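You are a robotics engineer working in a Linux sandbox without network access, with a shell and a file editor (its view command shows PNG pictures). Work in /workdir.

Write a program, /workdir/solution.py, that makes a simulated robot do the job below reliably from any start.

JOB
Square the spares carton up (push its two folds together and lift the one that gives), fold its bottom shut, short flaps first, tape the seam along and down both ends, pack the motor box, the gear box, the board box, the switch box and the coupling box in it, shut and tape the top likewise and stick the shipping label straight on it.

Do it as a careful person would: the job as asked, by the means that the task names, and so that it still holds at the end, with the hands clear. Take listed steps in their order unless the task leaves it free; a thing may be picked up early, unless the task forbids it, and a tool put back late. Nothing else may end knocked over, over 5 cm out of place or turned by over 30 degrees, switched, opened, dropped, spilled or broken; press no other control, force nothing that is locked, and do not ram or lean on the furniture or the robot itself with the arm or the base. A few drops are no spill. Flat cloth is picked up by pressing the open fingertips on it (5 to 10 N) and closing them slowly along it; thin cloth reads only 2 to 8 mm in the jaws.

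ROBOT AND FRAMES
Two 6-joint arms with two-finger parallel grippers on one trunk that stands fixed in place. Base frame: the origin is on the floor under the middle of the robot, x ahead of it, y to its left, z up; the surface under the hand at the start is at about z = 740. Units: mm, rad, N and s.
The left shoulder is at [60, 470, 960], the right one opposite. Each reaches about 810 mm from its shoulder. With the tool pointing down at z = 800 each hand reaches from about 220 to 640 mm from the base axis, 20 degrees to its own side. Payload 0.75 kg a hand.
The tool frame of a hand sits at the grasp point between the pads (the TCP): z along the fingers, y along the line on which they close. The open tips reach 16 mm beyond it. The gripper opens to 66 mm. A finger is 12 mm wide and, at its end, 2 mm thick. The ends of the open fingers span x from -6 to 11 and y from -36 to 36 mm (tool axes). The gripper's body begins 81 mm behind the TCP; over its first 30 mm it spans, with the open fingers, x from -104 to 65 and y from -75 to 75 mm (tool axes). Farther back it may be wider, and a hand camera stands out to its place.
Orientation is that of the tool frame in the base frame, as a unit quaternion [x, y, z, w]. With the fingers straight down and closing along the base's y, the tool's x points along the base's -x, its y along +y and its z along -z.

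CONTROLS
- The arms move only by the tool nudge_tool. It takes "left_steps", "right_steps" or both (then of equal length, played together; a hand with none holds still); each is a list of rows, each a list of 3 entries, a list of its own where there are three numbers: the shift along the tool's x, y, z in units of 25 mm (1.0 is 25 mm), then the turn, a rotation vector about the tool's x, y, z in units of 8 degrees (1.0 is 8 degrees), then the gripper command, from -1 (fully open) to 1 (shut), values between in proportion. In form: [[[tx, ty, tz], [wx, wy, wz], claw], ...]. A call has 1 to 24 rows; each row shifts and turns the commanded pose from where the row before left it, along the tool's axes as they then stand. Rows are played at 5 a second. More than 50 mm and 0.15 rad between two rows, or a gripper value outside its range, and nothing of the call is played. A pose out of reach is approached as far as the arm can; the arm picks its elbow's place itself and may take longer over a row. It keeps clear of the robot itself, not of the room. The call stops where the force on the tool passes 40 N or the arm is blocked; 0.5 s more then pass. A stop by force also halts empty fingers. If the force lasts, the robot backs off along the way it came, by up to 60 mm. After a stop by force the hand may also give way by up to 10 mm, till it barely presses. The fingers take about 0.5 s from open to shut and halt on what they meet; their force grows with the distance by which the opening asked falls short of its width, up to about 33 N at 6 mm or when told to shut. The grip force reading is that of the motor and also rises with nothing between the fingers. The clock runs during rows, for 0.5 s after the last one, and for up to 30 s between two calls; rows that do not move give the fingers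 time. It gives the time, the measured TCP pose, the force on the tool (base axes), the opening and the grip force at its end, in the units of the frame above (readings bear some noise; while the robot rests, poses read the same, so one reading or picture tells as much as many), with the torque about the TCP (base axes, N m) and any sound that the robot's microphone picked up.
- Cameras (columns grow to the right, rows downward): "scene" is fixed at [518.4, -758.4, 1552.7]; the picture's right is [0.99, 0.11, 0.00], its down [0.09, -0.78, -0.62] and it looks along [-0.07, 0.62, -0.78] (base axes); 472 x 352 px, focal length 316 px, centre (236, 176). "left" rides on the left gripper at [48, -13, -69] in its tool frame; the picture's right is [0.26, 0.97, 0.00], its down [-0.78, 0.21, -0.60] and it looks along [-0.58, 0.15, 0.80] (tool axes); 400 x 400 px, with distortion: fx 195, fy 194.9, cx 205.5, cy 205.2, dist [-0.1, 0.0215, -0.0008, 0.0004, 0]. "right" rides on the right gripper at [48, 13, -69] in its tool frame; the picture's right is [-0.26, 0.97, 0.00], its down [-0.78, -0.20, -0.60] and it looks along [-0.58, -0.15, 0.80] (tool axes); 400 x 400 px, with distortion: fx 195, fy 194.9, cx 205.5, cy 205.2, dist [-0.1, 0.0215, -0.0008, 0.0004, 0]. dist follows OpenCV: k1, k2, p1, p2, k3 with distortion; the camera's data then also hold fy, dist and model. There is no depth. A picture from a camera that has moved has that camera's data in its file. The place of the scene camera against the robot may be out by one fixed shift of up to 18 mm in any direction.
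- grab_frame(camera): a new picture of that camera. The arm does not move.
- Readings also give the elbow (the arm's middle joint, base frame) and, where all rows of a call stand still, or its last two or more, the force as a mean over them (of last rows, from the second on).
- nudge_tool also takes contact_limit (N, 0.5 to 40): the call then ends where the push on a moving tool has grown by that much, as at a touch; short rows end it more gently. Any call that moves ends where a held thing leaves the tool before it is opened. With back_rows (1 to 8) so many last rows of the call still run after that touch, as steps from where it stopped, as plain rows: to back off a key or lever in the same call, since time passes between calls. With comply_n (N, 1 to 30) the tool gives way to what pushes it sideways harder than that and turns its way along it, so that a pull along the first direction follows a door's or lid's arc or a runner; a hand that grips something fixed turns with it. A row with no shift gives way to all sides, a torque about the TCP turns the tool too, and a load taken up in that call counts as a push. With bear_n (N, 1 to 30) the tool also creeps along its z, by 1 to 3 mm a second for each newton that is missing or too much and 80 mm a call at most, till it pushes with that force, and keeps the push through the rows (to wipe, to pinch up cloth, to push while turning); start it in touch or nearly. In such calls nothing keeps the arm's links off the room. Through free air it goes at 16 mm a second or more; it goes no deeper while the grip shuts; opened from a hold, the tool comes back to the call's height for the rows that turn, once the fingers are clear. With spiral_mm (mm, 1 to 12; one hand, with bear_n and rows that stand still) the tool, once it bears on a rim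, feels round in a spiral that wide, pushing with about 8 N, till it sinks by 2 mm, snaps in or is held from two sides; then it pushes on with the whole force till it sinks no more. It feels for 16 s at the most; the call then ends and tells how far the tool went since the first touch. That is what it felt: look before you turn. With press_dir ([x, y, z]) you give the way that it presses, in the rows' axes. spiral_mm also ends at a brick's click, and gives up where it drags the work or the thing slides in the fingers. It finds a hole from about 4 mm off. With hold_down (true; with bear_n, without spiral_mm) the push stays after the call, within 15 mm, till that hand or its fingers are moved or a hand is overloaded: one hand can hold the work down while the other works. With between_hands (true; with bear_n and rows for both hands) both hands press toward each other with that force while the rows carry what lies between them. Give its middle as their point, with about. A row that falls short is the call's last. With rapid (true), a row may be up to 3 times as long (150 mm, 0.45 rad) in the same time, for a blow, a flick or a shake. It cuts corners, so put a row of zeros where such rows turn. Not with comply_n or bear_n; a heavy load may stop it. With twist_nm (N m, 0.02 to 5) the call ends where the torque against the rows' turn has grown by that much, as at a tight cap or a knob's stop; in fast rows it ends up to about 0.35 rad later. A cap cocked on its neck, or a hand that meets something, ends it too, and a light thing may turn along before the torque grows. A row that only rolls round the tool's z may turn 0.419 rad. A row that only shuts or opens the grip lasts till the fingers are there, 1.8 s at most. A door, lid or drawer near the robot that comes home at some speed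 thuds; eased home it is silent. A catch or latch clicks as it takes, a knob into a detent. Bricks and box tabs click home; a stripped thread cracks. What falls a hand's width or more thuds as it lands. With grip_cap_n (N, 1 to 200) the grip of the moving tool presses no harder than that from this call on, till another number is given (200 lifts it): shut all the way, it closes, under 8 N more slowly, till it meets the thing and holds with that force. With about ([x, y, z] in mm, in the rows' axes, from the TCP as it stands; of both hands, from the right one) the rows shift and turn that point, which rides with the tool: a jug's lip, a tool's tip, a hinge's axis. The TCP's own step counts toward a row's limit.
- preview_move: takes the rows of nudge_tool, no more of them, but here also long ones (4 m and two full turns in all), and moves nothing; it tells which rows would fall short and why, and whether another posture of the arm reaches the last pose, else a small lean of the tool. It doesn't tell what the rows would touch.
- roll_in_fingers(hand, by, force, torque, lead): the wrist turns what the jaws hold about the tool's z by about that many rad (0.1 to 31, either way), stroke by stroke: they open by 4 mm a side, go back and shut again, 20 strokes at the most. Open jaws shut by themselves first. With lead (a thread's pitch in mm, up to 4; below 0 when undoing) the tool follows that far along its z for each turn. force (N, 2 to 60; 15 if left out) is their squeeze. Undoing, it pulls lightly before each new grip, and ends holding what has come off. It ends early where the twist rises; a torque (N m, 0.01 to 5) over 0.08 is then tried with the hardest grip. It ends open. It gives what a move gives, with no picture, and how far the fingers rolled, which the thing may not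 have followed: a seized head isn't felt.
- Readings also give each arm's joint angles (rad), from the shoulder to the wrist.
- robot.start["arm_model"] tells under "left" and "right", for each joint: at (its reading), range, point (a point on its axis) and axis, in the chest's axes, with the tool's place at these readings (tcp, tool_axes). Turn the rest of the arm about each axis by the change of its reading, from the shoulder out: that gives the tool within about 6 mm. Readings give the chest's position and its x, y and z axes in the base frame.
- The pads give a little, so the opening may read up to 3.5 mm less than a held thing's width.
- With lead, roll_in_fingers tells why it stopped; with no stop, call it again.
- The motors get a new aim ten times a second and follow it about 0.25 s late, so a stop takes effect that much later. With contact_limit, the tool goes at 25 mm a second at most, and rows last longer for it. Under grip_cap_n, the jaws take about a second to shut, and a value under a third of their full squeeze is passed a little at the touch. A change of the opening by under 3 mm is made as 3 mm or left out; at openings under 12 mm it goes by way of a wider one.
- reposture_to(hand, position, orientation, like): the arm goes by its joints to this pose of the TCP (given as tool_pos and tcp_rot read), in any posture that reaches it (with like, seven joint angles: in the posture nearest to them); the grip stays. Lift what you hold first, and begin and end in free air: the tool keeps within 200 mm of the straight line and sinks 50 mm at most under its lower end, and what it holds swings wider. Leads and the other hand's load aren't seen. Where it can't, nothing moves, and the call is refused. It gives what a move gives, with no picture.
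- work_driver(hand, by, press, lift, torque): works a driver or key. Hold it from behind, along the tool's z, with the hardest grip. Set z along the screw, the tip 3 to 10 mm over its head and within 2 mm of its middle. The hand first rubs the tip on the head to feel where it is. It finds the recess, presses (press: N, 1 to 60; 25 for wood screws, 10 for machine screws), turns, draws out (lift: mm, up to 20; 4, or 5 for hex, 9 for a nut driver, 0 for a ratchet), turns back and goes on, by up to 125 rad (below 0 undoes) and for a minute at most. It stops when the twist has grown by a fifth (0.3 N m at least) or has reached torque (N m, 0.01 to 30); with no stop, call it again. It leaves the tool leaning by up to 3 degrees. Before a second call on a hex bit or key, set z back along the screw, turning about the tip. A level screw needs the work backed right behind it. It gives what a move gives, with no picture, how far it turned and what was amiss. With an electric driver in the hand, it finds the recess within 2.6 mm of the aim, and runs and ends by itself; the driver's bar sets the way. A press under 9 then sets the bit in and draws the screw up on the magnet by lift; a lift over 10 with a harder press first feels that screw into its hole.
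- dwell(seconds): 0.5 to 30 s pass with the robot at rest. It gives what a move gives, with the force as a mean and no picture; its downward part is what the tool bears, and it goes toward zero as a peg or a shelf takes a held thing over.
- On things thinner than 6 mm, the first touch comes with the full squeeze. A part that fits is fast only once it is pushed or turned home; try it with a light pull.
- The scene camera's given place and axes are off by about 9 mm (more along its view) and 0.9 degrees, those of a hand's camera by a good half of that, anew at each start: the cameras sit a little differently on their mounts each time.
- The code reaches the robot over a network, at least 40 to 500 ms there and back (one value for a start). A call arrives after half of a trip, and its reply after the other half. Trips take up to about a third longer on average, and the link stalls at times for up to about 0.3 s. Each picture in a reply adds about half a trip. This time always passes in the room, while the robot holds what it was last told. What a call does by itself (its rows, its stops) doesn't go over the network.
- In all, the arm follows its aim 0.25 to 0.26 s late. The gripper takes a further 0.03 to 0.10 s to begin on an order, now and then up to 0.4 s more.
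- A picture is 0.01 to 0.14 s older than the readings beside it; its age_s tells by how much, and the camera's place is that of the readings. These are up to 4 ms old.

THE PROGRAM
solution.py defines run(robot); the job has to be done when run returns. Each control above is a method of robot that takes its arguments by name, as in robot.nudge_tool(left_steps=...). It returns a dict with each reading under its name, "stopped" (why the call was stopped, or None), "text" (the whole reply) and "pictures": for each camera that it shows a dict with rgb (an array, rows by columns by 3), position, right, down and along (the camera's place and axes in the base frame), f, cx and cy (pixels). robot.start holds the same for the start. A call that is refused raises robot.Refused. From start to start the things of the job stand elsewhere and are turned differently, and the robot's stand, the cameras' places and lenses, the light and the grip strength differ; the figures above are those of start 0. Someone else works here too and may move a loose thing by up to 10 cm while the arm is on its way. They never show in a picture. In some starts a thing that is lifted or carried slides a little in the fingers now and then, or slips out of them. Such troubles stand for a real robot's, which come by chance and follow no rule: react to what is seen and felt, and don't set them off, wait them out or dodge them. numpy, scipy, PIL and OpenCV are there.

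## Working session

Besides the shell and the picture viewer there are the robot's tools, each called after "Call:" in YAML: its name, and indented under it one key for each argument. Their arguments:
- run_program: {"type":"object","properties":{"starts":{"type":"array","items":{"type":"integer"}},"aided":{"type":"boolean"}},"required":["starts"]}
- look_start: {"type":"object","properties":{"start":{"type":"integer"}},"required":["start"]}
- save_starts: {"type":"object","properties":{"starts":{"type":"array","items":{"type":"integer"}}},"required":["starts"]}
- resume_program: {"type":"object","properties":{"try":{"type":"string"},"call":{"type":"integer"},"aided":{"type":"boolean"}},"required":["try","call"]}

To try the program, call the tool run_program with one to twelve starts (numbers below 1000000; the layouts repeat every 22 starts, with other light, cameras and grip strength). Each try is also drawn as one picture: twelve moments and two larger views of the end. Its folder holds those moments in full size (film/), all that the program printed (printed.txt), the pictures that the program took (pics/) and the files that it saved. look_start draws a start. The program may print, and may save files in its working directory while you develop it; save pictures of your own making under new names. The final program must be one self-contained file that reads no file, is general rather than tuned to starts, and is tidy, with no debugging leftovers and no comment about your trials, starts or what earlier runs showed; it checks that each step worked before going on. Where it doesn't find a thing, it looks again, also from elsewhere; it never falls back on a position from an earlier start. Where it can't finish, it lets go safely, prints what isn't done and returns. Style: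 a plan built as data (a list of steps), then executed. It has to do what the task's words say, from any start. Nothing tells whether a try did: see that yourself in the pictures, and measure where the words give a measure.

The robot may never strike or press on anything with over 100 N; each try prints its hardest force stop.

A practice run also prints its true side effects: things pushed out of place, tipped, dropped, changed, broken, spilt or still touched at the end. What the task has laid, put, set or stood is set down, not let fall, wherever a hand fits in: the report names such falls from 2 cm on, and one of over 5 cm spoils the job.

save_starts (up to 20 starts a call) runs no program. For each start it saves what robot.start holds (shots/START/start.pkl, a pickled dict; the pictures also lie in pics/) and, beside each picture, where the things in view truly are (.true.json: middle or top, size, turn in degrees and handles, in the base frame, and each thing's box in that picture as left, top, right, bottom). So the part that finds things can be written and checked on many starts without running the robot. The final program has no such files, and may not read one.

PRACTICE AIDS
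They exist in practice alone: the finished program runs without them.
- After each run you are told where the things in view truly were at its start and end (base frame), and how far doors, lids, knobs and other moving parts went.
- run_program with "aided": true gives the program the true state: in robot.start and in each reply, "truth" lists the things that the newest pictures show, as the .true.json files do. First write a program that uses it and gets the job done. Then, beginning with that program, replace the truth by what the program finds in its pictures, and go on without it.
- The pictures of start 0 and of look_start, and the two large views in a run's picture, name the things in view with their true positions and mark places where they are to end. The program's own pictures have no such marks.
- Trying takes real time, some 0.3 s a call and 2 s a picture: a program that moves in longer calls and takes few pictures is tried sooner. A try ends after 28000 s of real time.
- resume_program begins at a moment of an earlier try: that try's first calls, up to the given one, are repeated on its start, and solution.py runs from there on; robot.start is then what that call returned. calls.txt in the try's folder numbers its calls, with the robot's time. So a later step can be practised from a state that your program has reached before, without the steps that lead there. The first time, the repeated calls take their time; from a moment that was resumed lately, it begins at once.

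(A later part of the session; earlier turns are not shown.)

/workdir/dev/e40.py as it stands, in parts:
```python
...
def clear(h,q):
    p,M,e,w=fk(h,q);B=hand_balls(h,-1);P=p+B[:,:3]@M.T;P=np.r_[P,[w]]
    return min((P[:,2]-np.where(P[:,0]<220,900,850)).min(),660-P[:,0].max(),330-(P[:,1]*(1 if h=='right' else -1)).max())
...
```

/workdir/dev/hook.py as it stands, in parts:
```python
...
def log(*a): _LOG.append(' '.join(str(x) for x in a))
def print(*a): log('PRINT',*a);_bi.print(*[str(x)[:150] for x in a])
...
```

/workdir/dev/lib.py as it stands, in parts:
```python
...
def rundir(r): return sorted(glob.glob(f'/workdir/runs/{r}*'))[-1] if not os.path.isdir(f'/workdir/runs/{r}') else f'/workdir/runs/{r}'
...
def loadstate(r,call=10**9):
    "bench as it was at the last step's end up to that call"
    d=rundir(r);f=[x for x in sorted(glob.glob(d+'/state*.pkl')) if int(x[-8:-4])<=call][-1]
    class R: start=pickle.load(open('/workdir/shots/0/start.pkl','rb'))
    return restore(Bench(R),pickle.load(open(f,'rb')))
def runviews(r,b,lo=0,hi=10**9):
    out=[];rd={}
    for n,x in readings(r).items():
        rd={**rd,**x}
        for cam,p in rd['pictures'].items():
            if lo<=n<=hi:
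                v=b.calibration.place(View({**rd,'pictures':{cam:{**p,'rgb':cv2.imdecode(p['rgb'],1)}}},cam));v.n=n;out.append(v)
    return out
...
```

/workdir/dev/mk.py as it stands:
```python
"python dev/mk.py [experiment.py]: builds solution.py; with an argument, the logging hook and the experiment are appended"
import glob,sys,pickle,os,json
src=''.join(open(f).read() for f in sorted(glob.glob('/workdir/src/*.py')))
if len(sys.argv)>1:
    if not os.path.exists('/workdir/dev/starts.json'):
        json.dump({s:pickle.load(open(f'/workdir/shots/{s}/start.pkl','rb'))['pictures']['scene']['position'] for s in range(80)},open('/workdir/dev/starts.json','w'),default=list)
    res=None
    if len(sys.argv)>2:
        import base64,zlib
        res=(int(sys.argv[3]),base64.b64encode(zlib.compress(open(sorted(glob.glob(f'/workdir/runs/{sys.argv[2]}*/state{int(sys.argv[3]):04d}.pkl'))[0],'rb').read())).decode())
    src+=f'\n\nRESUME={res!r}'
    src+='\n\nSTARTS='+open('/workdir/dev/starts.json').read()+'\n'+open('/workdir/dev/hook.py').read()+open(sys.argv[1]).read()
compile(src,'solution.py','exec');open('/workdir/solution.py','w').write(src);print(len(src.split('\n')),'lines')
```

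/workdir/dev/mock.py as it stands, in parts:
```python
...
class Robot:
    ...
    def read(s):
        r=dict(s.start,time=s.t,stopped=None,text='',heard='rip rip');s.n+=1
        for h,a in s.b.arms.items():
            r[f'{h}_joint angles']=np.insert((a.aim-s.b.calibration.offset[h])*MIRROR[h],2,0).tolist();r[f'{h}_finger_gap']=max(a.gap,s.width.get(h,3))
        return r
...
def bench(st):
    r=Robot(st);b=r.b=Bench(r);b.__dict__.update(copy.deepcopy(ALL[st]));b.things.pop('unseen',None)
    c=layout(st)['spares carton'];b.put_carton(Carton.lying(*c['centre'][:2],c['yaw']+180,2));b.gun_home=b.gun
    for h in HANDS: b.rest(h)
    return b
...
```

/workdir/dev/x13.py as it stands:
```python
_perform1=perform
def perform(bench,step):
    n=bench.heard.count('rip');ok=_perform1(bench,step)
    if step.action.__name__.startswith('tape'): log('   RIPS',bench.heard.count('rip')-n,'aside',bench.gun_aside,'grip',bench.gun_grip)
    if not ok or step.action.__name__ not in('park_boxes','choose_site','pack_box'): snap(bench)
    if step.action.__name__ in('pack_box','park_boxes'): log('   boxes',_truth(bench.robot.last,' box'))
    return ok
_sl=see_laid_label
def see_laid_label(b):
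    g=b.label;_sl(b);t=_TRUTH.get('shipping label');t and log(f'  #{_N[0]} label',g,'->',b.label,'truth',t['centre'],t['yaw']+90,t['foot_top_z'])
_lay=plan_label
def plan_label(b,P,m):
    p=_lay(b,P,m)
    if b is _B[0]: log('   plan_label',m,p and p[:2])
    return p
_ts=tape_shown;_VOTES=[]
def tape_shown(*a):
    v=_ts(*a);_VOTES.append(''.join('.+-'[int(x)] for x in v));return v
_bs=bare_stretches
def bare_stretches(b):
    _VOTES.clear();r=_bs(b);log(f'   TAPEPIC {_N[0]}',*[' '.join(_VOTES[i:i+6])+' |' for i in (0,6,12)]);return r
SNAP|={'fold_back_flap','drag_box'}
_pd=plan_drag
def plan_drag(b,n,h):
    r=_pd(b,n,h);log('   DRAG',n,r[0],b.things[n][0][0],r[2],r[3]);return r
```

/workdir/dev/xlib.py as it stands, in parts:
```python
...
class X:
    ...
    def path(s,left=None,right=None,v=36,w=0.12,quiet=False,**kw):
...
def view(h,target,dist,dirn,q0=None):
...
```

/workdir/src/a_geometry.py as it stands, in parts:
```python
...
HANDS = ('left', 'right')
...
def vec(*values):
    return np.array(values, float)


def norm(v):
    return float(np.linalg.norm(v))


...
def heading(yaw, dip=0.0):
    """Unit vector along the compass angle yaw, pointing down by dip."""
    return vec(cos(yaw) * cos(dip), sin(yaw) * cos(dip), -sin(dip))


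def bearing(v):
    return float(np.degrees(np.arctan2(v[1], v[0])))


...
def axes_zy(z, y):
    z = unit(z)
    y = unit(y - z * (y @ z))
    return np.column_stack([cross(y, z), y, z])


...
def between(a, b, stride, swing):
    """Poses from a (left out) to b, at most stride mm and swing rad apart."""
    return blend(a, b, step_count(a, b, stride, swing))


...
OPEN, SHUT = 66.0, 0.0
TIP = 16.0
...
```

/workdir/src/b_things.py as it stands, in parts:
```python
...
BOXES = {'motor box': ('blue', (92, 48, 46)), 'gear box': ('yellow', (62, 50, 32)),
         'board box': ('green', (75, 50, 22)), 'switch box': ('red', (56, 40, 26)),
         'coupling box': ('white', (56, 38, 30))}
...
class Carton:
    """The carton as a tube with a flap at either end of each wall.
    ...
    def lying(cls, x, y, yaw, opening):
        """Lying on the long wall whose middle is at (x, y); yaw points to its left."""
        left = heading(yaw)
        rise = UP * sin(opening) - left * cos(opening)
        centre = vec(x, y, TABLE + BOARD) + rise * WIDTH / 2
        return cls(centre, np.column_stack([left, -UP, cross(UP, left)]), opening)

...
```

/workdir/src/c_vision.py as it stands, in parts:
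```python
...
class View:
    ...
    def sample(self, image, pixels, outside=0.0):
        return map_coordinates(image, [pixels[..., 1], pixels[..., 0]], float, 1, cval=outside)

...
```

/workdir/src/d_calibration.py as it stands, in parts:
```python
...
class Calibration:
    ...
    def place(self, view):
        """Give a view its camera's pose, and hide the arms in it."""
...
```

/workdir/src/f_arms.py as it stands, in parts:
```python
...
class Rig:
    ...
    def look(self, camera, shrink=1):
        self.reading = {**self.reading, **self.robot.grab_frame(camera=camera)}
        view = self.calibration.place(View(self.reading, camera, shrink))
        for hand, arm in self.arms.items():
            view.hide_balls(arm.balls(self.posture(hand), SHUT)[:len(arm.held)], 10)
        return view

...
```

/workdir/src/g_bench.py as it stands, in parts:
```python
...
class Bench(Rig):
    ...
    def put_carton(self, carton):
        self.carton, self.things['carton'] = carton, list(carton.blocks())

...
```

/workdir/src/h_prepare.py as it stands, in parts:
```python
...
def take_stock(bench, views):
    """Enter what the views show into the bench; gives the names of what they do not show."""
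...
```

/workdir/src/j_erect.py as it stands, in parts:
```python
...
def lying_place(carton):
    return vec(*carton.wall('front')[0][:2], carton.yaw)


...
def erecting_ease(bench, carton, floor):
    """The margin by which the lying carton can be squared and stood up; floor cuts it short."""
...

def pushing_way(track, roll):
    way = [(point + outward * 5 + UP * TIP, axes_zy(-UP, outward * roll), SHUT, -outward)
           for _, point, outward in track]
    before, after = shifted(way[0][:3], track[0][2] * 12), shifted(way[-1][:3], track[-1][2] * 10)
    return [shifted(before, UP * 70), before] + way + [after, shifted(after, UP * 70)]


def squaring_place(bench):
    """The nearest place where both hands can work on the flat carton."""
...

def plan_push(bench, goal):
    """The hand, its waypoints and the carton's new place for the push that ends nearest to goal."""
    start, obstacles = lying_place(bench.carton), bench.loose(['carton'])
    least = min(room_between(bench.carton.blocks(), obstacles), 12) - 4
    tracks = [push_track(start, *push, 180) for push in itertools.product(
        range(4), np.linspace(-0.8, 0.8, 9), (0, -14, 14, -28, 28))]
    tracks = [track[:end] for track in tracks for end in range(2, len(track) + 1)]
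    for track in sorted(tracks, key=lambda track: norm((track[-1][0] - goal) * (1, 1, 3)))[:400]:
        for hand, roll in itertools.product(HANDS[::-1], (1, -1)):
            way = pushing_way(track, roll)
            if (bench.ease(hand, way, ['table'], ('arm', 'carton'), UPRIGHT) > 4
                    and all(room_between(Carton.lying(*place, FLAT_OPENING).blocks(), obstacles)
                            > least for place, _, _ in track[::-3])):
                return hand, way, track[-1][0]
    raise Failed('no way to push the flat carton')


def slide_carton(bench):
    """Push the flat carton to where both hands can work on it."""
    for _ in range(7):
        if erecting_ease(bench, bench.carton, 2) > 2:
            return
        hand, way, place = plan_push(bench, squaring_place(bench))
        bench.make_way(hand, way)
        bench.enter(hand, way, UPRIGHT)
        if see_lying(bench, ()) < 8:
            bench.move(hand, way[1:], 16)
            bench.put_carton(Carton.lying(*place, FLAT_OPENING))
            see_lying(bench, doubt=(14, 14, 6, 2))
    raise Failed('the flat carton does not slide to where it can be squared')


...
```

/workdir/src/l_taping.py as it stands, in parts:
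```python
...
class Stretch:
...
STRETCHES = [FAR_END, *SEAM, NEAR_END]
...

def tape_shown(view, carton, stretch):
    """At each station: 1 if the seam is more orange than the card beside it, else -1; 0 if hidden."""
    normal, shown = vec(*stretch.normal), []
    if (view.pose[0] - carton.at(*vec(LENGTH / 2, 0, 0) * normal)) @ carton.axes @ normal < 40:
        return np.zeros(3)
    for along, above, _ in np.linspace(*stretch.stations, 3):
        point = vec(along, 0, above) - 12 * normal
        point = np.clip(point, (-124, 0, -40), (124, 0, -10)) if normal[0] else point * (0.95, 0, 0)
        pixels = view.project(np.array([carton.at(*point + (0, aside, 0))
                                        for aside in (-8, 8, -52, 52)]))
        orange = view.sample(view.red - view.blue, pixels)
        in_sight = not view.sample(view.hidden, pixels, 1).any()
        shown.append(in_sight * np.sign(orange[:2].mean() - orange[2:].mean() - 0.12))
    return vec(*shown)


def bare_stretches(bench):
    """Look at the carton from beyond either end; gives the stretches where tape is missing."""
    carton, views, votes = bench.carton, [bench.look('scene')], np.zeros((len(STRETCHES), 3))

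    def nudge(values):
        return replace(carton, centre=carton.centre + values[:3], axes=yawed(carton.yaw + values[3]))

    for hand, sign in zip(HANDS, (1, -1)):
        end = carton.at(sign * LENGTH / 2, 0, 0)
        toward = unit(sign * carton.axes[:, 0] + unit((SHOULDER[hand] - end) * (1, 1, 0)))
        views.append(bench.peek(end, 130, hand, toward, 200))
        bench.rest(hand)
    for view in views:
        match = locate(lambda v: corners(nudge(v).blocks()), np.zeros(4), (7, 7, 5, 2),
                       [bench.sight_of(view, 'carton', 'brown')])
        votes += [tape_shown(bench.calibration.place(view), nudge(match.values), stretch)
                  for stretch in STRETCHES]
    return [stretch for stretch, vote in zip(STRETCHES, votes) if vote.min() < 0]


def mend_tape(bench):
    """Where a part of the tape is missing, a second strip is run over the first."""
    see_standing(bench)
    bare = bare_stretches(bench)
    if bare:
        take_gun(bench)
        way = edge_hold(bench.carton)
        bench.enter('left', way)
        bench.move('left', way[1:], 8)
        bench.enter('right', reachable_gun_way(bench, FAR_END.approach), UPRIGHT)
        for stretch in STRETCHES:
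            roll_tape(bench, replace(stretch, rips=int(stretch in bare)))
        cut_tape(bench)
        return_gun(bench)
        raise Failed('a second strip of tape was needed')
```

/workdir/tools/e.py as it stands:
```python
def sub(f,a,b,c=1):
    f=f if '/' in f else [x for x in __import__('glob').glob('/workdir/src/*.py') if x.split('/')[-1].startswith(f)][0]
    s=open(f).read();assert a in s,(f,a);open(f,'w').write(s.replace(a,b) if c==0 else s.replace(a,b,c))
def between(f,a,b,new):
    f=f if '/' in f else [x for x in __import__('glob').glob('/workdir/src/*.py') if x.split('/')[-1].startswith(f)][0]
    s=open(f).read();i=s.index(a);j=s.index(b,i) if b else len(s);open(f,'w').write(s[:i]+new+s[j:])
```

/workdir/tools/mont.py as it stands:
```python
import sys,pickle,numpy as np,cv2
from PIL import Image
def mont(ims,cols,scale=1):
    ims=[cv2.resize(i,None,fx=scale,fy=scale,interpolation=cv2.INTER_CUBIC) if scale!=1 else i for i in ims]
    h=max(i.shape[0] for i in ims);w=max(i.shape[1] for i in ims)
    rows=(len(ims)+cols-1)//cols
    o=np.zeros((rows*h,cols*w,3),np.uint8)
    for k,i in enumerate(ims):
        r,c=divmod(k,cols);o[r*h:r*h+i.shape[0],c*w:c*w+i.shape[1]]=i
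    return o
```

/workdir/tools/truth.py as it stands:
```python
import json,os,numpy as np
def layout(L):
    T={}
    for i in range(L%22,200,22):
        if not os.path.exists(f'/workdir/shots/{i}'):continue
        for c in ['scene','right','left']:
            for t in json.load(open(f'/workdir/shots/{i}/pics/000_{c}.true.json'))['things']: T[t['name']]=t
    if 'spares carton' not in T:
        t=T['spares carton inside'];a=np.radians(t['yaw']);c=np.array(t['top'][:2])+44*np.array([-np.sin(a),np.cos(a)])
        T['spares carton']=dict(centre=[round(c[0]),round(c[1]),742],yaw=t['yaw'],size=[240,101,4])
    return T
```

```bash
cd /workdir; cat > dev/stock.py <<'E'
"regression test of take_stock on recorded surveys"
exec(open('/workdir/dev/lib.py').read())
import re
from truth import layout
def test(r):
    L=open(rundir(r)+'/log.txt').read();marks=[int(x) for x in re.findall(r'MARK (\d+)',L)]
    if len(marks)<2: return
    b=loadstate(r,marks[0]);
    if b.carton is None: return
    views=runviews(r,b,marks[0]+1,marks[1])[:5]
    try: missing=take_stock(b,views)
    except Failed as e: missing=str(e)
    T=layout(int(r.split('start')[1]));out=[]
    for n in BOXES:
        if n in b.things and n in T:
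            e=norm(b.things[n][0][0][:2]-T[n]['centre'][:2])
            if e>22: out.append(f'{n} {e:.0f}')
    print(r,len(views),missing,out,flush=True)
for r in sys.argv[1:]: test(r)
E
A=$(ls runs | grep -E "^10[89]_" | tr '\n' ' '); B=$(ls runs | grep -E "^10[45]_" | tr '\n' ' '); (OMP_NUM_THREADS=1 python dev/stock.py $A > /tmp/a.txt 2>&1 &  OMP_NUM_THREADS=1 python dev/stock.py $B > /tmp/b.txt 2>&1; wait); cat /tmp/a.txt /tmp/b.txt
```

```text
108_start22 5 [] []
108_start25 5 [] []
108_start27 5 [] []
108_start28 5 [] []
108_start29 5 [] []
108_start31 5 [] []
108_start33 5 [] []
108_start35 5 [] []
108_start36 5 [] []
108_start37 5 [] []
108_start39 5 ['switch box'] []
108_start46 5 [] []
109_start25 5 [] []
109_start26 5 [] []
109_start28 5 [] []
109_start31 5 [] []
109_start32 5 [] []
109_start33 5 [] []
109_start34 5 [] []
109_start38 5 [] []
109_start40 5 [] []
109_start41 5 [] []
109_start44 5 [] []
104_start10 5 [] []
104_start12 5 ['switch box'] []
104_start13 5 [] []
104_start14 5 ['gear box'] []
104_start15 5 [] []
104_start16 5 [] []
104_start17 5 [] []
104_start18 5 [] []
104_start19 5 ['switch box'] []
104_start20 5 [] []
104_start21 5 [] []
104_start4 5 [] []
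105_start1 5 [] []
105_start10 5 [] []
105_start12 5 ['switch box'] []
105_start13 5 [] []
105_start14 5 ['gear box'] []
105_start16 5 [] []
105_start18 5 ['gear box'] []
105_start19 5 [] []
105_start20 5 ['gear box'] []
105_start21 5 [] []
105_start4 5 [] []
105_start8 5 [] []
```

```bash
cd /workdir; for r in 108_start39 104_start12 104_start14 104_start19 105_start12 105_start14 105_start18 105_start20 109_start25; do echo $r $(grep MARK runs/$r/log.txt | head -2 | tr '\n' ' '); done; sed -i 's/\[:5\]$/[:int(os.environ.get("N",5))]/' dev/stock.py; N=9 python dev/stock.py 108_start39 104_start12 104_start14 104_start19 105_start12 105_start14 105_start18 105_start20
```

```text
108_start39 MARK 32 MARK 54
104_start12 MARK 32 MARK 44
104_start14 MARK 32 MARK 44
104_start19 MARK 33 MARK 45
105_start12 MARK 32 MARK 44
105_start14 MARK 32 MARK 44
105_start18 MARK 32 MARK 44
105_start20 MARK 32 MARK 44
109_start25 MARK 33 MARK 45
108_start39 9 [] []
104_start12 6 [] []
104_start14 6 [] []
104_start19 6 [] []
105_start12 6 [] []
105_start14 6 [] []
105_start18 6 [] []
105_start20 6 [] []
```

```bash
cd /workdir; grep -n -E "MARK|==|PRINT" runs/109_start38/log.txt | head -30; grep -c slide_carton runs/*/log.txt | grep -v ":0"; grep -n -E "slide_carton|see " runs/109_start38/log.txt | sed -n 1,30p | cut -c1-220
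```

```text
2:== calibrate the arms and cameras () call 0 t0
4:MARK 32
6:== find the things on the table () call 33 t53
8:MARK 44
10:== clear the boxes off the work place () call 45 t71
116:PRINT trouble in "clear the boxes off the work place": the fingers did not get round the switch box
135:MARK 218
137:== choose a site for the open tube (False,) call 218 t346
139:MARK 218
140:== square the carton and stand it up () call 218 t346
163:PRINT trouble in "square the carton and stand it up": the flat carton does not slide to where it can be squared
186:PRINT trouble in "square the carton and stand it up": the flat carton does not slide to where it can be squared
209:PRINT trouble in "square the carton and stand it up": the flat carton does not slide to where it can be squared
231:MARK 335
233:== spread the long flaps () call 336 t587
245:MARK 348
247:== fold the bottom shut () call 349 t610
265:MARK 369
267:== fold the bottom shut () call 370 t654
273:MARK 374
275:== fold the bottom shut () call 375 t663
289:MARK 389
291:== fold the bottom shut () call 390 t689
296:PRINT trouble in "fold the bottom shut": the carton does not show where or as it should be
299:MARK 405
301:PRINT not done: fold the bottom shut; take the tape gun; tape the bottom; put the tape gun back; check the tape on the bottom; choose a site for packing; turn the carton over; spread the long flaps; pack the motor box; pack the gear box; pack the board box; pack the switch box; pack the coupling box; fold the top shut; tape the top; check the tape on the top; lay the label on; press the label down
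runs/064_start0/log.txt:6
runs/064_start15/log.txt:6
runs/064_start5/log.txt:6
runs/066_start0/log.txt:1
runs/066_start10/log.txt:2
runs/066_start15/log.txt:1
runs/066_start21/log.txt:2
runs/066_start4/log.txt:1
runs/102_start0/log.txt:1
runs/102_start10/log.txt:2
runs/102_start11/log.txt:1
runs/102_start3/log.txt:1
runs/102_start5/log.txt:1
runs/102_start7/log.txt:3
runs/102_start8/log.txt:1
runs/102_start9/log.txt:1
runs/103_start0/log.txt:1
runs/103_start1/log.txt:2
runs/103_start10/log.txt:2
runs/103_start11/log.txt:1
runs/103_start2/log.txt:1
runs/103_start3/log.txt:1
runs/103_start5/log.txt:1
runs/103_start6/log.txt:1
runs/103_start7/log.txt:1
runs/103_start9/log.txt:1
runs/104_start12/log.txt:5
runs/104_start13/log.txt:2
runs/104_start17/log.txt:1
runs/104_start18/log.txt:1
runs/104_start20/log.txt:2
runs/104_start21/log.txt:3
runs/105_start1/log.txt:2
runs/105_start10/log.txt:2
runs/105_start12/log.txt:4
runs/105_start13/log.txt:1
runs/105_start14/log.txt:2
runs/105_start19/log.txt:1
runs/105_start20/log.txt:2
runs/105_start21/log.txt:2
runs/105_start4/log.txt:1
runs/105_start8/log.txt:2
runs/108_start22/log.txt:2
runs/108_start25/log.txt:1
runs/108_start27/log.txt:1
runs/108_start28/log.txt:2
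runs/108_start29/log.txt:3
runs/108_start31/log.txt:1
runs/108_start33/log.txt:1
runs/108_start35/log.txt:1
runs/108_start36/log.txt:1
runs/108_start39/log.txt:1
runs/109_start25/log.txt:2
runs/109_start26/log.txt:1
runs/109_start28/log.txt:1
runs/109_start31/log.txt:1
runs/109_start32/log.txt:2
runs/109_start33/log.txt:1
runs/109_start38/log.txt:22
runs/109_start40/log.txt:1
runs/109_start44/log.txt:2
112:  #190 see [ 508.6 -169.4   91.     2. ] -> [ 508.8 -169.6   90.9    1.1] front [ 508.8 -169.6  742. ] | truth  [503, -168, 742] y-89.0 t0; backW 178; leftW 2
141:  #219 see [ 508.8 -169.6   90.9    2. ] -> [ 508.4 -169.4   90.9   -1.9] front [ 508.4 -169.4  742. ] | truth  [503, -168, 742] y-89.0 t0; backW 178
142:  #221 see [ 508.4 -169.4   90.9    2. ] -> [ 508.5 -169.1   90.9    0.4] front [ 508.5 -169.1  742. ] | truth  [503, -168, 742] y-89.0 t0; backW 178; leftW 2
143:#222 t360 slide_carton:1944 | r lag(1,-2,-1) r0 g0.0 F(0,0,0) est(0,1,1) rd5
144:  #223 see [ 507.4 -160.5   88.4    2. ] -> [ 508.7 -167.6   90.5    2.3] front [ 508.7 -167.6  742. ] | truth  [503, -166, 742] y-90.0 t0; backW 178; leftW 2
145:  #225 see [ 508.7 -167.6   90.5    2.3] -> [ 508.7 -167.8   90.5   -3.4] front [ 508.7 -167.8  742. ] | truth  [503, -166, 742] y-90.0 t0; backW 178; leftW 2
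146:#226 t367 slide_carton:1944 | r lag(1,-3,0) r0 g0.0 F(0,0,0) est(1,1,0) rd5
147:  #227 see [ 507.9 -158.8   88.     2. ] -> [ 509.7 -165.7   89.8    1.7] front [ 509.7 -165.7  742. ] | truth  [504, -164, 742] y-90.0 t0; backW 178; leftW 2
148:  #229 see [ 509.7 -165.7   89.8    2. ] -> [ 509.6 -166.1   89.8   -3.7] front [ 509.6 -166.1  742. ] | truth  [504, -164, 742] y-90.0 t0; backW 178; leftW 2
149:#230 t376 slide_carton:1944 | r lag(-1,-1,0) r0 g0.0 F(0,0,0) est(-1,-1,-1) rd6
150:  #231 see [ 498.9 -174.9   94.1    2. ] -> [ 506.4 -169.9   91.4    0.8] front [ 506.4 -169.9  742. ] | truth  [501, -168, 742] y-89.0 t0; backW 178; leftW 2
151:  #233 see [ 506.4 -169.9   91.4    2. ] -> [ 506.5 -169.7   91.5   -3.4] front [ 506.5 -169.7  742. ] | truth  [501, -168, 742] y-89.0 t0; backW 178; leftW 2
152:#234 t384 slide_carton:1944 | r lag(1,-3,-1) r0 g0.0 F(0,0,0) est(1,1,1) rd6
153:  #235 see [ 505.4 -161.    88.9    2. ] -> [ 507.1 -167.8   90.8    1.6] front [ 507.1 -167.8  742. ] | truth  [501, -166, 742] y-89.0 t0; backW 178; leftW 2
154:  #237 see [ 507.1 -167.8   90.8    2. ] -> [ 507.1 -167.8   90.8   -1. ] front [ 507.1 -167.8  742. ] | truth  [501, -166, 742] y-89.0 t0; backW 178; leftW 2
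155:#238 t391 slide_carton:1944 | r lag(1,-2,-1) r0 g0.0 F(0,0,0) est(0,1,1) rd5
156:  #239 see [ 506.2 -158.9   88.3    2. ] -> [ 507.5 -166.2   90.3    1.5] front [ 507.5 -166.2  742. ] | truth  [502, -165, 742] y-90.0 t0; backW 178; leftW 2
157:  #241 see [ 507.5 -166.2   90.3    2. ] -> [ 507.4 -166.2   90.3   -3.6] front [ 507.4 -166.2  742. ] | truth  [502, -165, 742] y-90.0 t0; backW 178; leftW 2
158:#242 t398 slide_carton:1944 | r lag(1,-2,-1) r1 g0.0 F(0,0,0) est(1,1,1) rd6
159:  #243 see [ 506.6 -157.4   87.8    2. ] -> [ 507.9 -164.5   89.6    0.7] front [ 507.9 -164.5  742. ] | truth  [502, -163, 742] y-91.0 t0; backW 178; leftW 2
160:  #245 see [ 507.9 -164.5   89.6    2. ] -> [ 507.8 -164.9   89.6   -1. ] front [ 507.8 -164.9  742. ] | truth  [502, -163, 742] y-91.0 t0; backW 178; leftW 2
161:#246 t406 slide_carton:1944 | r lag(-1,-1,0) r0 g0.0 F(0,0,0) est(-1,-1,-1) rd6
162:  #247 see [ 497.1 -173.7   93.9    2. ] -> [ 505.1 -168.7   91.1    0.8] front [ 505.1 -168.7  742. ] | truth  [499, -167, 742] y-89.0 t0; backW 178; leftW 2
164:  #249 see [ 505.1 -168.7   91.1    2. ] -> [ 505.1 -168.8   91.1   -9.3] front [ 505.1 -168.8  742. ] | truth  [499, -167, 742] y-89.0 t0; backW 178
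165:  #251 see [ 505.1 -168.8   91.1    2. ] -> [ 505.3 -168.2   91.1    2. ] front [ 505.3 -168.2  742. ] | truth  [499, -167, 742] y-89.0 t0; backW 178; leftW 2
166:#252 t418 slide_carton:1944 | r lag(1,-2,-2) r0 g0.0 F(0,0,0) est(0,1,2) rd5
167:  #253 see [ 504.1 -159.9   88.6    2. ] -> [ 506.1 -166.4   90.2    2.1] front [ 506.1 -166.4  742. ] | truth  [500, -165, 742] y-90.0 t0; backW 178; leftW 2
168:  #255 see [ 506.1 -166.4   90.2    2.1] -> [ 506.1 -166.6   90.2   -2. ] front [ 506.1 -166.6  742. ] | truth  [500, -165, 742] y-90.0 t0; backW 178; leftW 2
169:#256 t424 slide_carton:1944 | r lag(0,-2,-2) r0 g0.0 F(0,0,0) est(0,1,2) rd5
170:  #257 see [ 505.3 -157.5   87.7    2. ] -> [ 507.3 -164.3   89.3    2.2] front [ 507.3 -164.3  742. ] | truth  [501, -163, 742] y-91.0 t0; backW 178; leftW 2
```

```bash
cd /workdir; python - <<'E'
import sys;sys.path.insert(0,'tools')
from e import *
between('j_','def pushing_way','    before, after =','''def pushing_way(track, roll, lean):
    """The fingertip's waypoints along a track; leaning over the carton it reaches farther."""
    way = []
    for _, point, outward in track:
        axes = axes_zy(heading(bearing(outward), 90 - lean), outward * roll)
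        way.append((point + outward * (5 + lean / 12) - axes[:, 2] * TIP, axes, SHUT, -outward))
''')
sub('j_','def plan_push(bench, goal):','def plan_push(bench, goal, shortest):')
sub('j_',"range(2, len(track) + 1)]","range(shortest // 10 + 1, len(track) + 1)]")
sub('j_',"""        for hand, roll in itertools.product(HANDS[::-1], (1, -1)):
            way = pushing_way(track, roll)
""","""        for lean, hand, roll in itertools.product((0, 24), HANDS[::-1], (1, -1)):
            way = pushing_way(track, roll, lean)
""")
sub('j_',"""    for _ in range(7):
        if erecting_ease""","""    for shortest in (10, 10, 20, 20, 40, 60, 20):
        if erecting_ease""")
sub('j_',"plan_push(bench, squaring_place(bench))","plan_push(bench, squaring_place(bench), shortest)")
E
grep -n "def axes_zy" -A6 src/a_geometry.py; grep -n "def heading" -A5 src/a_geometry.py
python - <<'E'
exec(open('/workdir/dev/lib.py').read())
b=loadstate('109_start38',218)
for k in range(4):
    if erecting_ease(b,b.carton,2)>2: print('ok');break
    t=time.time();g=squaring_place(b);h,w,p=plan_push(b,g,10);print(lying_place(b.carton),g,h,p,w[2][0],w[2][1][:,2],len(w),time.time()-t);b.put_carton(Carton.lying(*p,2))
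E
```

```text
101:def axes_zy(z, y):
102-    z = unit(z)
103-    y = unit(y - z * (y @ z))
104-    return np.column_stack([cross(y, z), y, z])
105-
106-
107-def compose(a, b):
59:def heading(yaw, dip=0.0):
60-    """Unit vector along the compass angle yaw, pointing down by dip."""
61-    return vec(cos(yaw) * cos(dip), sin(yaw) * cos(dip), -sin(dip))
62-
63-
64-def bearing(v):
[ 508.8 -169.6   90.9] [ 480. -160.   89.] right [ 480.4 -162.7   90.4] [ 647.8 -294.2  757.6] [ 0.4  0.  -0.9] 8 0.24377942085266113
ok
```

```bash
cd /workdir; grep TAPEPIC runs/10[4589]*/log.txt | cut -c6-200 | sed 's/log.txt: *TAPEPIC//' 
```

```text
104_start15/ 454
104_start15/ 763
104_start17/ 474
104_start17/ 767
105_start10/ 436 ... +++ +++ +++ +++ +++ | ... +++ +++ +++ +++ +++ | +++ +++ +++ +++ +++ ... |
105_start12/ 370 .++ +++ +++ +++ +++ ... | ... +++ +++ +++ +++ +++ | +++ +++ +++ ++. .++ ... |
105_start12/ 664 +++ +++ +++ +++ +++ ... | ... +++ +++ +++ +++ +++ | +++ +++ +++ +++ +++ ... |
105_start13/ 385 +++ +++ +++ ++. ... ... | ... +++ +++ +++ +++ +++ | +++ +++ +++ +++ +++ ... |
105_start13/ 701 +++ +++ +++ +++ +++ ... | ... +++ +++ +++ +++ +++ | +++ +++ +++ +++ +++ ... |
105_start4/ 440 ... +++ +++ +++ +++ +++ | ... +++ +++ +++ +++ +++ | +++ +++ +++ +++ +++ ... |
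105_start4/ 734 ... +++ +++ +++ +++ +++ | ... +++ +++ +++ +++ +++ | +++ +++ +++ +++ +++ ... |
105_start8/ 427 ... +++ +++ +++ +++ +++ | ... +++ +++ +++ +++ +++ | +++ +++ +++ +++ +++ ... |
108_start27/ 386 ... +++ +++ +++ +++ +++ | ... +++ +++ +++ +++ +++ | +++ +++ +++ +++ +++ ... |
108_start27/ 697 ... +++ +++ +++ +++ +++ | ... +++ +++ +++ +++ +++ | +-- +++ +++ +++ +++ ... |
108_start27/ 791 ... +++ +++ +++ +++ +++ | ... +++ +++ +++ +++ +++ | +++ +++ +++ +++ +++ ... |
108_start29/ 413 +++ +++ +++ +++ +++ ... | ... --- --- --+ +++ +++ | +++ +++ +++ +++ +++ ... |
108_start29/ 716 +++ +++ +++ +++ +++ ... | ... --- --- -++ +++ +++ | +++ +++ +++ +++ +++ ... |
108_start31/ 388 +++ +++ +++ +++ +++ ... | ... --- -++ +++ +++ +++ | +++ +++ +++ +++ +++ ... |
108_start33/ 360 +++ +++ +++ +++ +++ ... | ... +++ +++ +++ +++ +++ | +++ +++ +++ +++ +++ ... |
108_start35/ 367 +-+ +++ +++ +++ +++ ... | ... +++ +++ +++ +++ +++ | +++ +++ +++ +++ +++ ... |
108_start35/ 675 +++ +++ +++ +++ +++ ... | ... +++ +++ +++ +++ +++ | +++ +++ +++ +++ +++ ... |
108_start36/ 341 +++ +++ +++ +++ +++ ... | ... +++ +++ +++ +++ +++ | +++ +++ +++ +.+ +++ ... |
108_start36/ 643 +++ +++ +++ +++ +++ ... | ... +++ +++ +++ +++ +++ | +++ +++ +++ +++ +++ ... |
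108_start37/ 389 ... +++ +++ +++ +++ +++ | ... +++ +++ +++ +++ +++ | +++ +++ +++ +++ +++ ... |
108_start37/ 689 ... +++ +++ +++ +++ +++ | ... +++ +++ +++ +++ +++ | +++ +++ +++ +++ +++ ... |
108_start39/ 417 +++ +++ +.. ... ... ... | ... +++ +++ +++ +++ +++ | +++ +++ +++ +++ +++ ... |
108_start39/ 718 +++ +++ +++ +++ +++ ... | ... +++ +++ +++ +++ +++ | +++ +++ +++ +++ +++ ... |
108_start46/ 367 +++ +++ +++ +++ +++ ... | ... --- --- --- -++ +++ | +++ +++ +++ +++ +++ ... |
108_start46/ 665 +++ +++ +++ +++ +++ ... | ... --- --- --+ +++ +++ | +++ +++ +++ +++ +++ ... |
109_start25/ 392 ... +++ +++ +++ +++ +++ | ... +++ +++ +++ +++ +++ | +++ +++ +++ +++ +++ ... |
109_start25/ 699 ... +++ +++ +++ +++ +++ | ... +++ +++ +++ +++ +++ | +++ +++ +++ +++ +++ ... |
109_start26/ 396 +++ +++ +++ +++ +++ ... | ... --- --- --+ -++ +++ | +++ +++ +++ +++ +++ ... |
109_start26/ 691 +++ +++ +++ +++ +++ ... | ... --- -++ +++ +++ +++ | +++ +++ +++ +++ +++ ... |
109_start28/ 374 ... +++ +++ +++ +++ ... | ... +++ +++ +++ +++ +++ | +++ +++ +++ +++ +++ ... |
109_start28/ 667 +++ +++ +++ +++ +++ ... | ... +++ +++ +++ +++ +++ | +++ +++ +++ +++ +++ ... |
109_start32/ 375 +++ +++ +++ +++ +++ ... | ... +++ +++ +++ +++ +++ | +++ +++ +++ ++. .++ ... |
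109_start33/ 367 +++ +++ +++ +++ +++ ... | ... +++ +++ +++ +++ +++ | +++ +++ +++ +++ +++ ... |
109_start40/ 392 ... +++ +++ +++ +++ +++ | ... --- --- -++ +++ +++ | +++ +++ +++ +++ +++ ... |
109_start40/ 711 ... +++ +++ +++ +++ +++ | ... --- --- --+ +++ +++ | +++ +++ +++ +++ +++ ... |
109_start41/ 385 +++ +++ +++ +++ +++ ... | ... +++ +++ +++ +++ +++ | +++ +++ +++ +++ +++ ... |
109_start41/ 677 +++ +++ +++ +++ +++ ... | ... +++ +++ +++ +++ +++ | +++ +++ +++ +++ +++ ... |
109_start44/ 365 ... --- --- --- --- +++ | ... --- --- --+ +++ +++ | +++ +++ +++ +.+ .++ ... |
109_start44/ 452 ... --- --- --- --- +++ | ... --- --- --+ +++ +++ | +++ +++ +++ +.+ .++ ... |
109_start44/ 532 ... --- --- --- --- +++ | ... --- --- --+ +++ +++ | +++ +++ +++ +.+ +++ ... |
```

```bash
cd /workdir; python - <<'E'
import sys;sys.path.insert(0,'tools')
from e import *
between('l_','def tape_shown','    normal, shown','''def tape_shown(view, carton, stretch):
    """At each station: 1 if the seam is orange or gleams, -1 if it is like the card, 0 if hidden."""
''')
between('l_',"        orange = view.sample(view.red - view.blue, pixels)","    return vec(*shown)","""        orange, gleam = (view.sample(image, pixels) @ (0.5, 0.5, -0.5, -0.5)
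                         for image in (view.red - view.blue, np.log(view.light)))
        in_sight = not view.sample(view.hidden, pixels, 1).any()
        shown.append(in_sight * (1 if orange > 0.12 or gleam > 0.1 else -1))
""")
sub('l_',"carton, views, votes = bench.carton, [bench.look('scene')], np.zeros((len(STRETCHES), 3))","carton, views, votes = bench.carton, [bench.look('scene')], []")
between('l_',"        votes += [tape_shown","def mend_tape","""        votes.append([tape_shown(bench.calibration.place(view), nudge(match.values), stretch)
                      for stretch in STRETCHES])
    bare = (np.max(votes, axis=0) < 1) & (np.min(votes, axis=0) < 0)
    return list(itertools.compress(STRETCHES, bare.any(1)))


""")
E
cat > /tmp/t.py <<'E'
exec(open('/workdir/dev/lib.py').read())
src=open('/workdir/src/l_taping.py').read().replace("        in_sight = not view","        DBG.append((orange,gleam))\n        in_sight = not view");DBG=[];exec(src,globals())
ts=tape_shown
def tape_shown(view,c,s):
    DBG.clear();v=ts(view,c,s)
    if view.camera!=LAST[0]: print('\n  ',view.camera,end=' ');LAST[0]=view.camera
    print(' '.join(f'{o*100:.0f}/{g*100:.0f}' for (o,g),x in zip(DBG,v) if x and o<.2),''.join('.+-'[int(x)] for x in v),end=' |');return v
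for r,n in [('108_start27',697),('108_start35',367),('109_start44',365),('108_start46',367),('109_start26',396),('108_start29',716),('104_start15',454),('104_start17',474)]:
    b=loadstate(r,n-1);V=runviews(r,b,n-25,n);V=[[v for v in V if v.camera==c][-1] for c in('scene','left','right')];LAST=[0]
    b.look=lambda c:V[0];b.peek=lambda e,h,hand,*a:V[1+(hand=='right')];b.rest=lambda h:0
    print('\n',r,n,end='');print('\n   bare',[STRETCHES.index(s) for s in bare_stretches(b)],end='')
E
python /tmp/t.py
```

```text
 108_start27 697
   scene  ... | +++ | +++ | +++ | +++ | +++ |
   left  ... | +++ | +++ | +++ | +++ | +++ |
   right -0/-1 -2/2 +-- | +++ | +++ | +++ | +++ | ... |
   bare [0]
 108_start35 367
   scene 15/3 10/4 18/7 +-+ | +++ | +++ | +++ | +++ | ... |
   left  ... | +++ | +++ | +++ | +++ | +++ |
   right  +++ | +++ | +++ | +++ | +++ | ... |
   bare []
 109_start44 365
   scene  ... |-36/52 -35/49 -32/45 +++ |-32/45 -30/40 -27/38 +++ |-28/39 -24/37 -20/30 +++ |-22/31 -18/29 -12/25 +++ | +++ |
   left  ... |-25/34 -24/30 -17/23 +++ |-19/25 -10/18 0/12 +++ |-2/14 9/8 +-+ |19/1 +++ | +++ |
   right  +++ | +++ | +++ | +.+ | .++ | ... |
   bare []
 108_start46 367
   scene  +++ | +++ | +++ | +++ | +++ | ... |
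   left  ... |-41/43 -45/44 -37/39 +++ |-39/40 -30/33 -17/24 +++ |-19/27 -7/18 8/5 ++- |5/8 17/3 -++ | +++ |
   right  +++ | +++ | +++ | +++ | +++ | ... |
   bare []
 109_start26 396
   scene  +++ | +++ | +++ | +++ | +++ | ... |
   left  ... |-38/41 -37/38 -29/32 +++ |-31/33 -22/27 -10/18 +++ |-12/20 -1/13 13/4 +++ |11/5 -++ | +++ |
   right  +++ | +++ | +++ | +++ | +++ | ... |
   bare []
 108_start29 716
   scene  +++ | +++ | +++ | +++ | +++ | ... |
   left  ... |-20/28 -16/24 -9/19 +++ |-11/20 -1/14 7/7 ++- |5/8 17/1 -++ | +++ | +++ |
   right  +++ | +++ | +++ | +++ | +++ | ... |
   bare []
 104_start15 454
   scene  ... | +++ | +++ | +++ | +++ |2/-4 1/0 +-- |
   left  ... | +++ | +++ | +++ | +++ |-0/4 -0/5 +-- |
   right  ... | ... | ... | ... | ... | ... |
   bare [5]
 104_start17 474
   scene  +++ | +++ | +++ | +++ | +++ | ... |
   left  ... | +++ | +++ | +++ | +.+ | +++ |
   right  ... | ... | ... | ... | ... | ... |
   bare []
```

```bash
cd /workdir; python - <<'E'
import sys;sys.path.insert(0,'tools')
from e import *
sub('l_',"(1 if orange > 0.12 or gleam > 0.1 else -1)","(1 if max(orange, gleam, orange + gleam) > 0.11 else -1)")
E
python dev/mk.py dev/x13.py; (python dev/mock.py 0 10 | tail -5) & (python dev/mock.py 16 21 | tail -5); wait; python -m pyflakes solution.py 2>/dev/null | head
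```

```text
3188 lines
peek right [-83.9  93.7  91. ]
   command 55 off left
peek left [121.9  -8.8  95.7]
peek right [-85.   93.5  90.1]
21 park_ 170/1 choos 0/10 erect 94/5 flare 22/0 fold_ 47/0 fold_ 9/0 fold_ 24/0 fold_ 16/0 take_ 13/0 tape_ 18/0 tape_ 42/0 tape_ 19/0 retur 23/0 mend_ 19/0 choos 0/20 turn_ 52/0 flare 24/0 pack_ 34/0 pack_ 32/0 pack_ 33/0 pack_ 32/0 pack_ 30/0 fold_ 33/0 fold_ 9/0 fold_ 18/0 fold_ 17/0 take_ 13/0 tape_ 17/0 tape_ 42/0 tape_ 19/0 retur 23/0 mend_ 18/0 lay_l 65/1 press 52/0 | total 1087 calls 418 rep 6
peek right [-83.9  93.7  91. ]
   command 55 off left
peek left [122.   -6.5  95.7]
peek right [-86.9  91.5  90.4]
10 park_ 206/2 choos 0/9 erect 68/2 flare 21/0 fold_ 44/0 fold_ 9/0 fold_ 24/0 fold_ 16/0 take_ 13/0 tape_ 18/0 tape_ 42/0 tape_ 19/0 retur 23/0 mend_ 18/0 choos 0/25 turn_ 51/0 flare 24/0 pack_ 34/0 pack_ 30/0 pack_ 33/0 pack_ 30/0 pack_ 32/0 fold_ 31/0 fold_ 9/0 fold_ 18/0 fold_ 17/0 take_ 12/0 tape_ 17/0 tape_ 42/0 tape_ 19/0 retur 23/0 mend_ 17/0 lay_l 62/1 press 50/0 | total 1078 calls 426 rep 6
```

Call:
run_program:
  starts: [42,43,45,47,48,49,50,51,52,53,54,55]
  aided: true

```text
start 42: the program ran to its end; ended at 1230 s after 693 calls; force stops 0; side effects: none; picture: runs/110_start42/film.png
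truly, at the start (base frame, mm): motor box middle [513.0, 111.0, 763.0], turned 101.0 degrees; spares carton inside top [339.0, -253.0, 828.0], turned -78.0 degrees; gear box middle [384.0, 185.0, 756.0], turned 132.0 degrees; board box middle [400.0, -26.0, 751.0], turned 163.0 degrees; switch box middle [509.0, -17.0, 753.0], turned 74.0 degrees; coupling box middle [586.0, -76.0, 755.0], turned -75.0 degrees; shipping label middle [646.0, 80.0, 815.0], turned -104.0 degrees; spares carton left wall middle [375.0, -209.0, 749.0], turned to 2.0 degrees (shut 90.0, open 0.0); spares carton left bottom flap middle [288.0, -228.0, 749.0], turned to 0.0 degrees (shut 90.0, open 0.0); spares carton front bottom flap middle [291.0, -263.0, 742.0], turned to 0.0 degrees (shut 90.0, open 0.0); spares carton left top flap middle [463.0, -190.0, 749.0], turned to 0.0 degrees (shut 90.0, open 0.0); spares carton front top flap middle [475.0, -223.0, 742.0], turned to 0.0 degrees (shut 90.0, open 0.0); spares carton back wall middle [419.0, -409.0, 752.0], turned to 178.0 degrees (shut 90.0, open 0.0); spares carton back bottom flap middle [327.0, -429.0, 752.0], turned to 0.0 degrees (shut 90.0, open 0.0); spares carton back top flap middle [511.0, -389.0, 752.0], turned to 0.0 degrees (shut 90.0, open 0.0); spares carton right wall middle [426.0, -444.0, 745.0], turned to 2.0 degrees (shut 90.0, open 0.0)
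truly, at the end (base frame, mm): spares carton middle [518.0, -152.0, 792.0], turned -58.0 degrees; switch box middle [475.0, -243.0, 782.0], turned -56.0 degrees; shipping label middle [646.0, 80.0, 815.0], turned -104.0 degrees; spares carton right top flap middle [487.0, -268.0, 839.0], turned to 89.9 degrees (shut 90.0, open 0.0); spares carton back top flap middle [411.0, -227.0, 843.0], turned to 89.9 degrees (shut 90.0, open 0.0); spares carton back wall middle [375.0, -250.0, 792.0], turned to 92.2 degrees (shut 90.0, open 0.0); spares carton right wall middle [512.0, -304.0, 792.0], turned to 87.8 degrees (shut 90.0, open 0.0); spares carton front top flap middle [482.0, -175.0, 843.0], turned to 90.2 degrees (shut 90.0, open 0.0); spares carton left top flap middle [405.0, -134.0, 839.0], turned to 89.9 degrees (shut 90.0, open 0.0); spares carton back bottom flap middle [411.0, -227.0, 742.0], turned to 90.0 degrees (shut 90.0, open 0.0); red tape gun middle [480.0, -664.0, 769.0], turned 18.0 degrees
truly, parts that move: spares carton left wall turns from 90 (shut) to 0 (open) degrees: 2 at the start, 2 to 131.2 on the way, 87.8 at the end; spares carton left bottom flap turns from 90 (shut) to 0 (open) degrees: 0 at the start, -2.5 to 106.9 on the way, 89.7 at the end; spares carton front bottom flap turns from 90 (shut) to 0 (open) degrees: 0 at the start, -7.7 to 90.3 on the way, 90 at the end; spares carton left top flap turns from 90 (shut) to 0 (open) degrees: 0 at the start, -1.3 to 96.2 on the way, 89.9 at the end; spares carton front top flap turns from 90 (shut) to 0 (open) degrees: 0 at the start, -9.2 to 90.3 on the way, 90.2 at the end; spares carton back wall turns from 90 (shut) to 0 (open) degrees: 178 at the start, 48.8 to 178 on the way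, 92.2 at the end; spares carton back bottom flap turns from 90 (shut) to 0 (open) degrees: 0 at the start, -8.7 to 90.3 on the way, 90 at the end; spares carton back top flap turns from 90 (shut) to 0 (open) degrees: 0 at the start, -7.5 to 90.3 on the way, 89.9 at the end
trouble in "clear the boxes off the work place": stopped in row 5 (right hand): the held thing left the tool; the commanded pose is now the measured o
trouble in "square the carton and stand it up": out of the left arm's reach
trouble in "put the tape gun back": stopped in row 15 (right hand): the held thing left the tool; the commanded pose is now the measured one
trouble in "put the tape gun back": the tape gun is gone from the fingers
trouble in "put the tape gun back": the tape gun is gone from the fingers
not done: put the tape gun back; check the tape on the top; lay the label on; press the label down

start 43: the program ran to its end; ended at 1229 s after 632 calls; force stops 0; side effects: none; picture: runs/110_start43/film.png
truly, at the start (base frame, mm): motor box middle [305.0, -135.0, 763.0], turned -133.0 degrees; spares carton inside top [478.0, -319.0, 828.0], turned -109.0 degrees; gear box middle [332.0, 9.0, 756.0], turned -134.0 degrees; board box middle [401.0, -92.0, 751.0], turned -84.0 degrees; switch box middle [521.0, -59.0, 753.0], turned 125.0 degrees; coupling box middle [456.0, 71.0, 755.0], turned -150.0 degrees; shipping label middle [637.0, -68.0, 815.0], turned -73.0 degrees; spares carton front bottom flap middle [431.0, -303.0, 742.0], turned to 0.0 degrees (shut 90.0, open 0.0); spares carton left bottom flap middle [446.0, -271.0, 749.0], turned to 0.0 degrees (shut 90.0, open 0.0); spares carton back bottom flap middle [377.0, -464.0, 752.0], turned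 to 0.0 degrees (shut 90.0, open 0.0); spares carton left wall middle [532.0, -300.0, 749.0], turned to 2.0 degrees (shut 90.0, open 0.0); spares carton back wall middle [465.0, -494.0, 752.0], turned to 178.0 degrees (shut 90.0, open 0.0); spares carton left top flap middle [617.0, -329.0, 749.0], turned to 0.0 degrees (shut 90.0, open 0.0); spares carton front top flap middle [609.0, -364.0, 742.0], turned to 0.0 degrees (shut 90.0, open 0.0); spares carton back top flap middle [554.0, -525.0, 752.0], turned to 0.0 degrees (shut 90.0, open 0.0); label feeder middle [661.0, -61.0, 777.0], turned -73.0 degrees
truly, at the end (base frame, mm): spares carton middle [512.0, -172.0, 792.0], turned -56.0 degrees; shipping label middle [637.0, -68.0, 815.0], turned -73.0 degrees; spares carton right top flap middle [484.0, -289.0, 839.0], turned to 89.9 degrees (shut 90.0, open 0.0); spares carton back top flap middle [407.0, -250.0, 843.0], turned to 89.9 degrees (shut 90.0, open 0.0); spares carton back wall middle [371.0, -274.0, 792.0], turned to 92.0 degrees (shut 90.0, open 0.0); spares carton right wall middle [509.0, -324.0, 792.0], turned to 88.0 degrees (shut 90.0, open 0.0); spares carton front top flap middle [476.0, -196.0, 843.0], turned to 90.2 degrees (shut 90.0, open 0.0); spares carton left top flap middle [398.0, -157.0, 839.0], turned to 89.9 degrees (shut 90.0, open 0.0); spares carton back bottom flap middle [407.0, -250.0, 742.0], turned to 90.0 degrees (shut 90.0, open 0.0)
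truly, parts that move: spares carton front bottom flap turns from 90 (shut) to 0 (open) degrees: 0 at the start, -7.7 to 90.3 on the way, 90 at the end; spares carton left bottom flap turns from 90 (shut) to 0 (open) degrees: 0 at the start, -1.6 to 99.7 on the way, 89.7 at the end; spares carton back bottom flap turns from 90 (shut) to 0 (open) degrees: 0 at the start, -8.5 to 90.3 on the way, 90 at the end; spares carton left wall turns from 90 (shut) to 0 (open) degrees: 2 at the start, 2 to 130.1 on the way, 88 at the end; spares carton back wall turns from 90 (shut) to 0 (open) degrees: 178 at the start, 49.9 to 178 on the way, 92 at the end; spares carton left top flap turns from 90 (shut) to 0 (open) degrees: 0 at the start, -1.3 to 96.4 on the way, 89.9 at the end; spares carton front top flap turns from 90 (shut) to 0 (open) degrees: 0 at the start, -8 to 90.3 on the way, 90.2 at the end; spares carton back top flap turns from 90 (shut) to 0 (open) degrees: 0 at the start, -7.5 to 90.3 on the way, 89.9 at the end
trouble in "clear the boxes off the work place": the board box has been moved
trouble in "put the tape gun back": stopped in row 7 (right hand): the held thing left the tool; the commanded pose is now the measured one
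trouble in "put the tape gun back": the tape gun is gone from the fingers
trouble in "put the tape gun back": the tape gun is gone from the fingers
not done: put the tape gun back; check the tape on the top; lay the label on; press the label down

start 45: the program ran to its end; ended at 614 s after 333 calls; force stops 0; side effects: none; picture: runs/110_start45/film.png
truly, at the start (base frame, mm): spares carton middle [490.0, -125.0, 742.0], turned -90.0 degrees; motor box middle [375.0, 85.0, 763.0], turned -87.0 degrees; spares carton inside top [445.0, -125.0, 828.0], turned -90.0 degrees; gear box middle [424.0, 287.0, 756.0], turned 179.0 degrees; board box middle [484.0, 161.0, 751.0], turned 162.0 degrees; switch box middle [553.0, 245.0, 753.0], turned -156.0 degrees; coupling box middle [508.0, 78.0, 755.0], turned 30.0 degrees; shipping label middle [645.0, 175.0, 815.0], turned -90.0 degrees; spares carton front bottom flap middle [396.0, -125.0, 742.0], turned to 0.0 degrees (shut 90.0, open 0.0); spares carton left bottom flap middle [400.0, -90.0, 749.0], turned to 0.0 degrees (shut 90.0, open 0.0); spares carton back bottom flap middle [396.0, -295.0, 752.0], turned to 0.0 degrees (shut 90.0, open 0.0); spares carton left wall middle [490.0, -90.0, 749.0], turned to 2.0 degrees (shut 90.0, open 0.0); spares carton back wall middle [490.0, -295.0, 752.0], turned to 178.0 degrees (shut 90.0, open 0.0); spares carton right bottom flap middle [400.0, -330.0, 745.0], turned to -0.0 degrees (shut 90.0, open 0.0); spares carton right wall middle [490.0, -330.0, 745.0], turned to 2.0 degrees (shut 90.0, open 0.0); spares carton left top flap middle [580.0, -90.0, 749.0], turned to 0.0 degrees (shut 90.0, open 0.0)
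truly, at the end (base frame, mm): spares carton middle [385.0, -234.0, 876.0], turned -49.0 degrees; motor box middle [365.0, -704.0, 763.0], turned -38.0 degrees; spares carton inside top [451.0, -177.0, 921.0], turned -49.0 degrees; gear box middle [456.0, -781.0, 756.0], turned 141.0 degrees; board box middle [486.0, -692.0, 751.0], turned 152.0 degrees; switch box middle [592.0, -663.0, 753.0], turned 160.0 degrees; coupling box middle [349.0, -813.0, 755.0], turned 40.0 degrees; shipping label middle [645.0, 175.0, 815.0], turned -90.0 degrees
truly, parts that move: spares carton front bottom flap turns from 90 (shut) to 0 (open) degrees: 0 at the start, -9 to 90.3 on the way, 52.7 at the end; spares carton left bottom flap turns from 90 (shut) to 0 (open) degrees: 0 at the start, -1.9 to 95.3 on the way, 88.9 at the end; spares carton back bottom flap turns from 90 (shut) to 0 (open) degrees: 0 at the start, -10 to 90.7 on the way, 53.1 at the end; spares carton left wall turns from 90 (shut) to 0 (open) degrees: 2 at the start, 2 to 130.3 on the way, 87.7 at the end; spares carton back wall turns from 90 (shut) to 0 (open) degrees: 178 at the start, 49.7 to 178 on the way, 92.3 at the end; spares carton right bottom flap turns from 90 (shut) to 0 (open) degrees: -0 at the start, -1.4 to 114.1 on the way, 88.9 at the end; spares carton right wall turns from 90 (shut) to 0 (open) degrees: 2 at the start, 2 to 130.3 on the way, 87.7 at the end; spares carton left top flap turns from 90 (shut) to 0 (open) degrees: 0 at the start, -1.1 to 0 on the way, -1 at the end
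trouble in "clear the boxes off the work place": the fingers did not close on the board box
trouble in "clear the boxes off the work place": the board box has been moved
trouble in "fold the bottom shut": the carton does not show where or as it should be
not done: fold the bottom shut; take the tape gun; tape the bottom; put the tape gun back; check the tape on the bottom; choose a site for packing; turn the car

start 47: the program ran to its end; ended at 746 s after 414 calls; force stops 0; side effects: sc gun is still touched; picture: runs/110_start47/film.png
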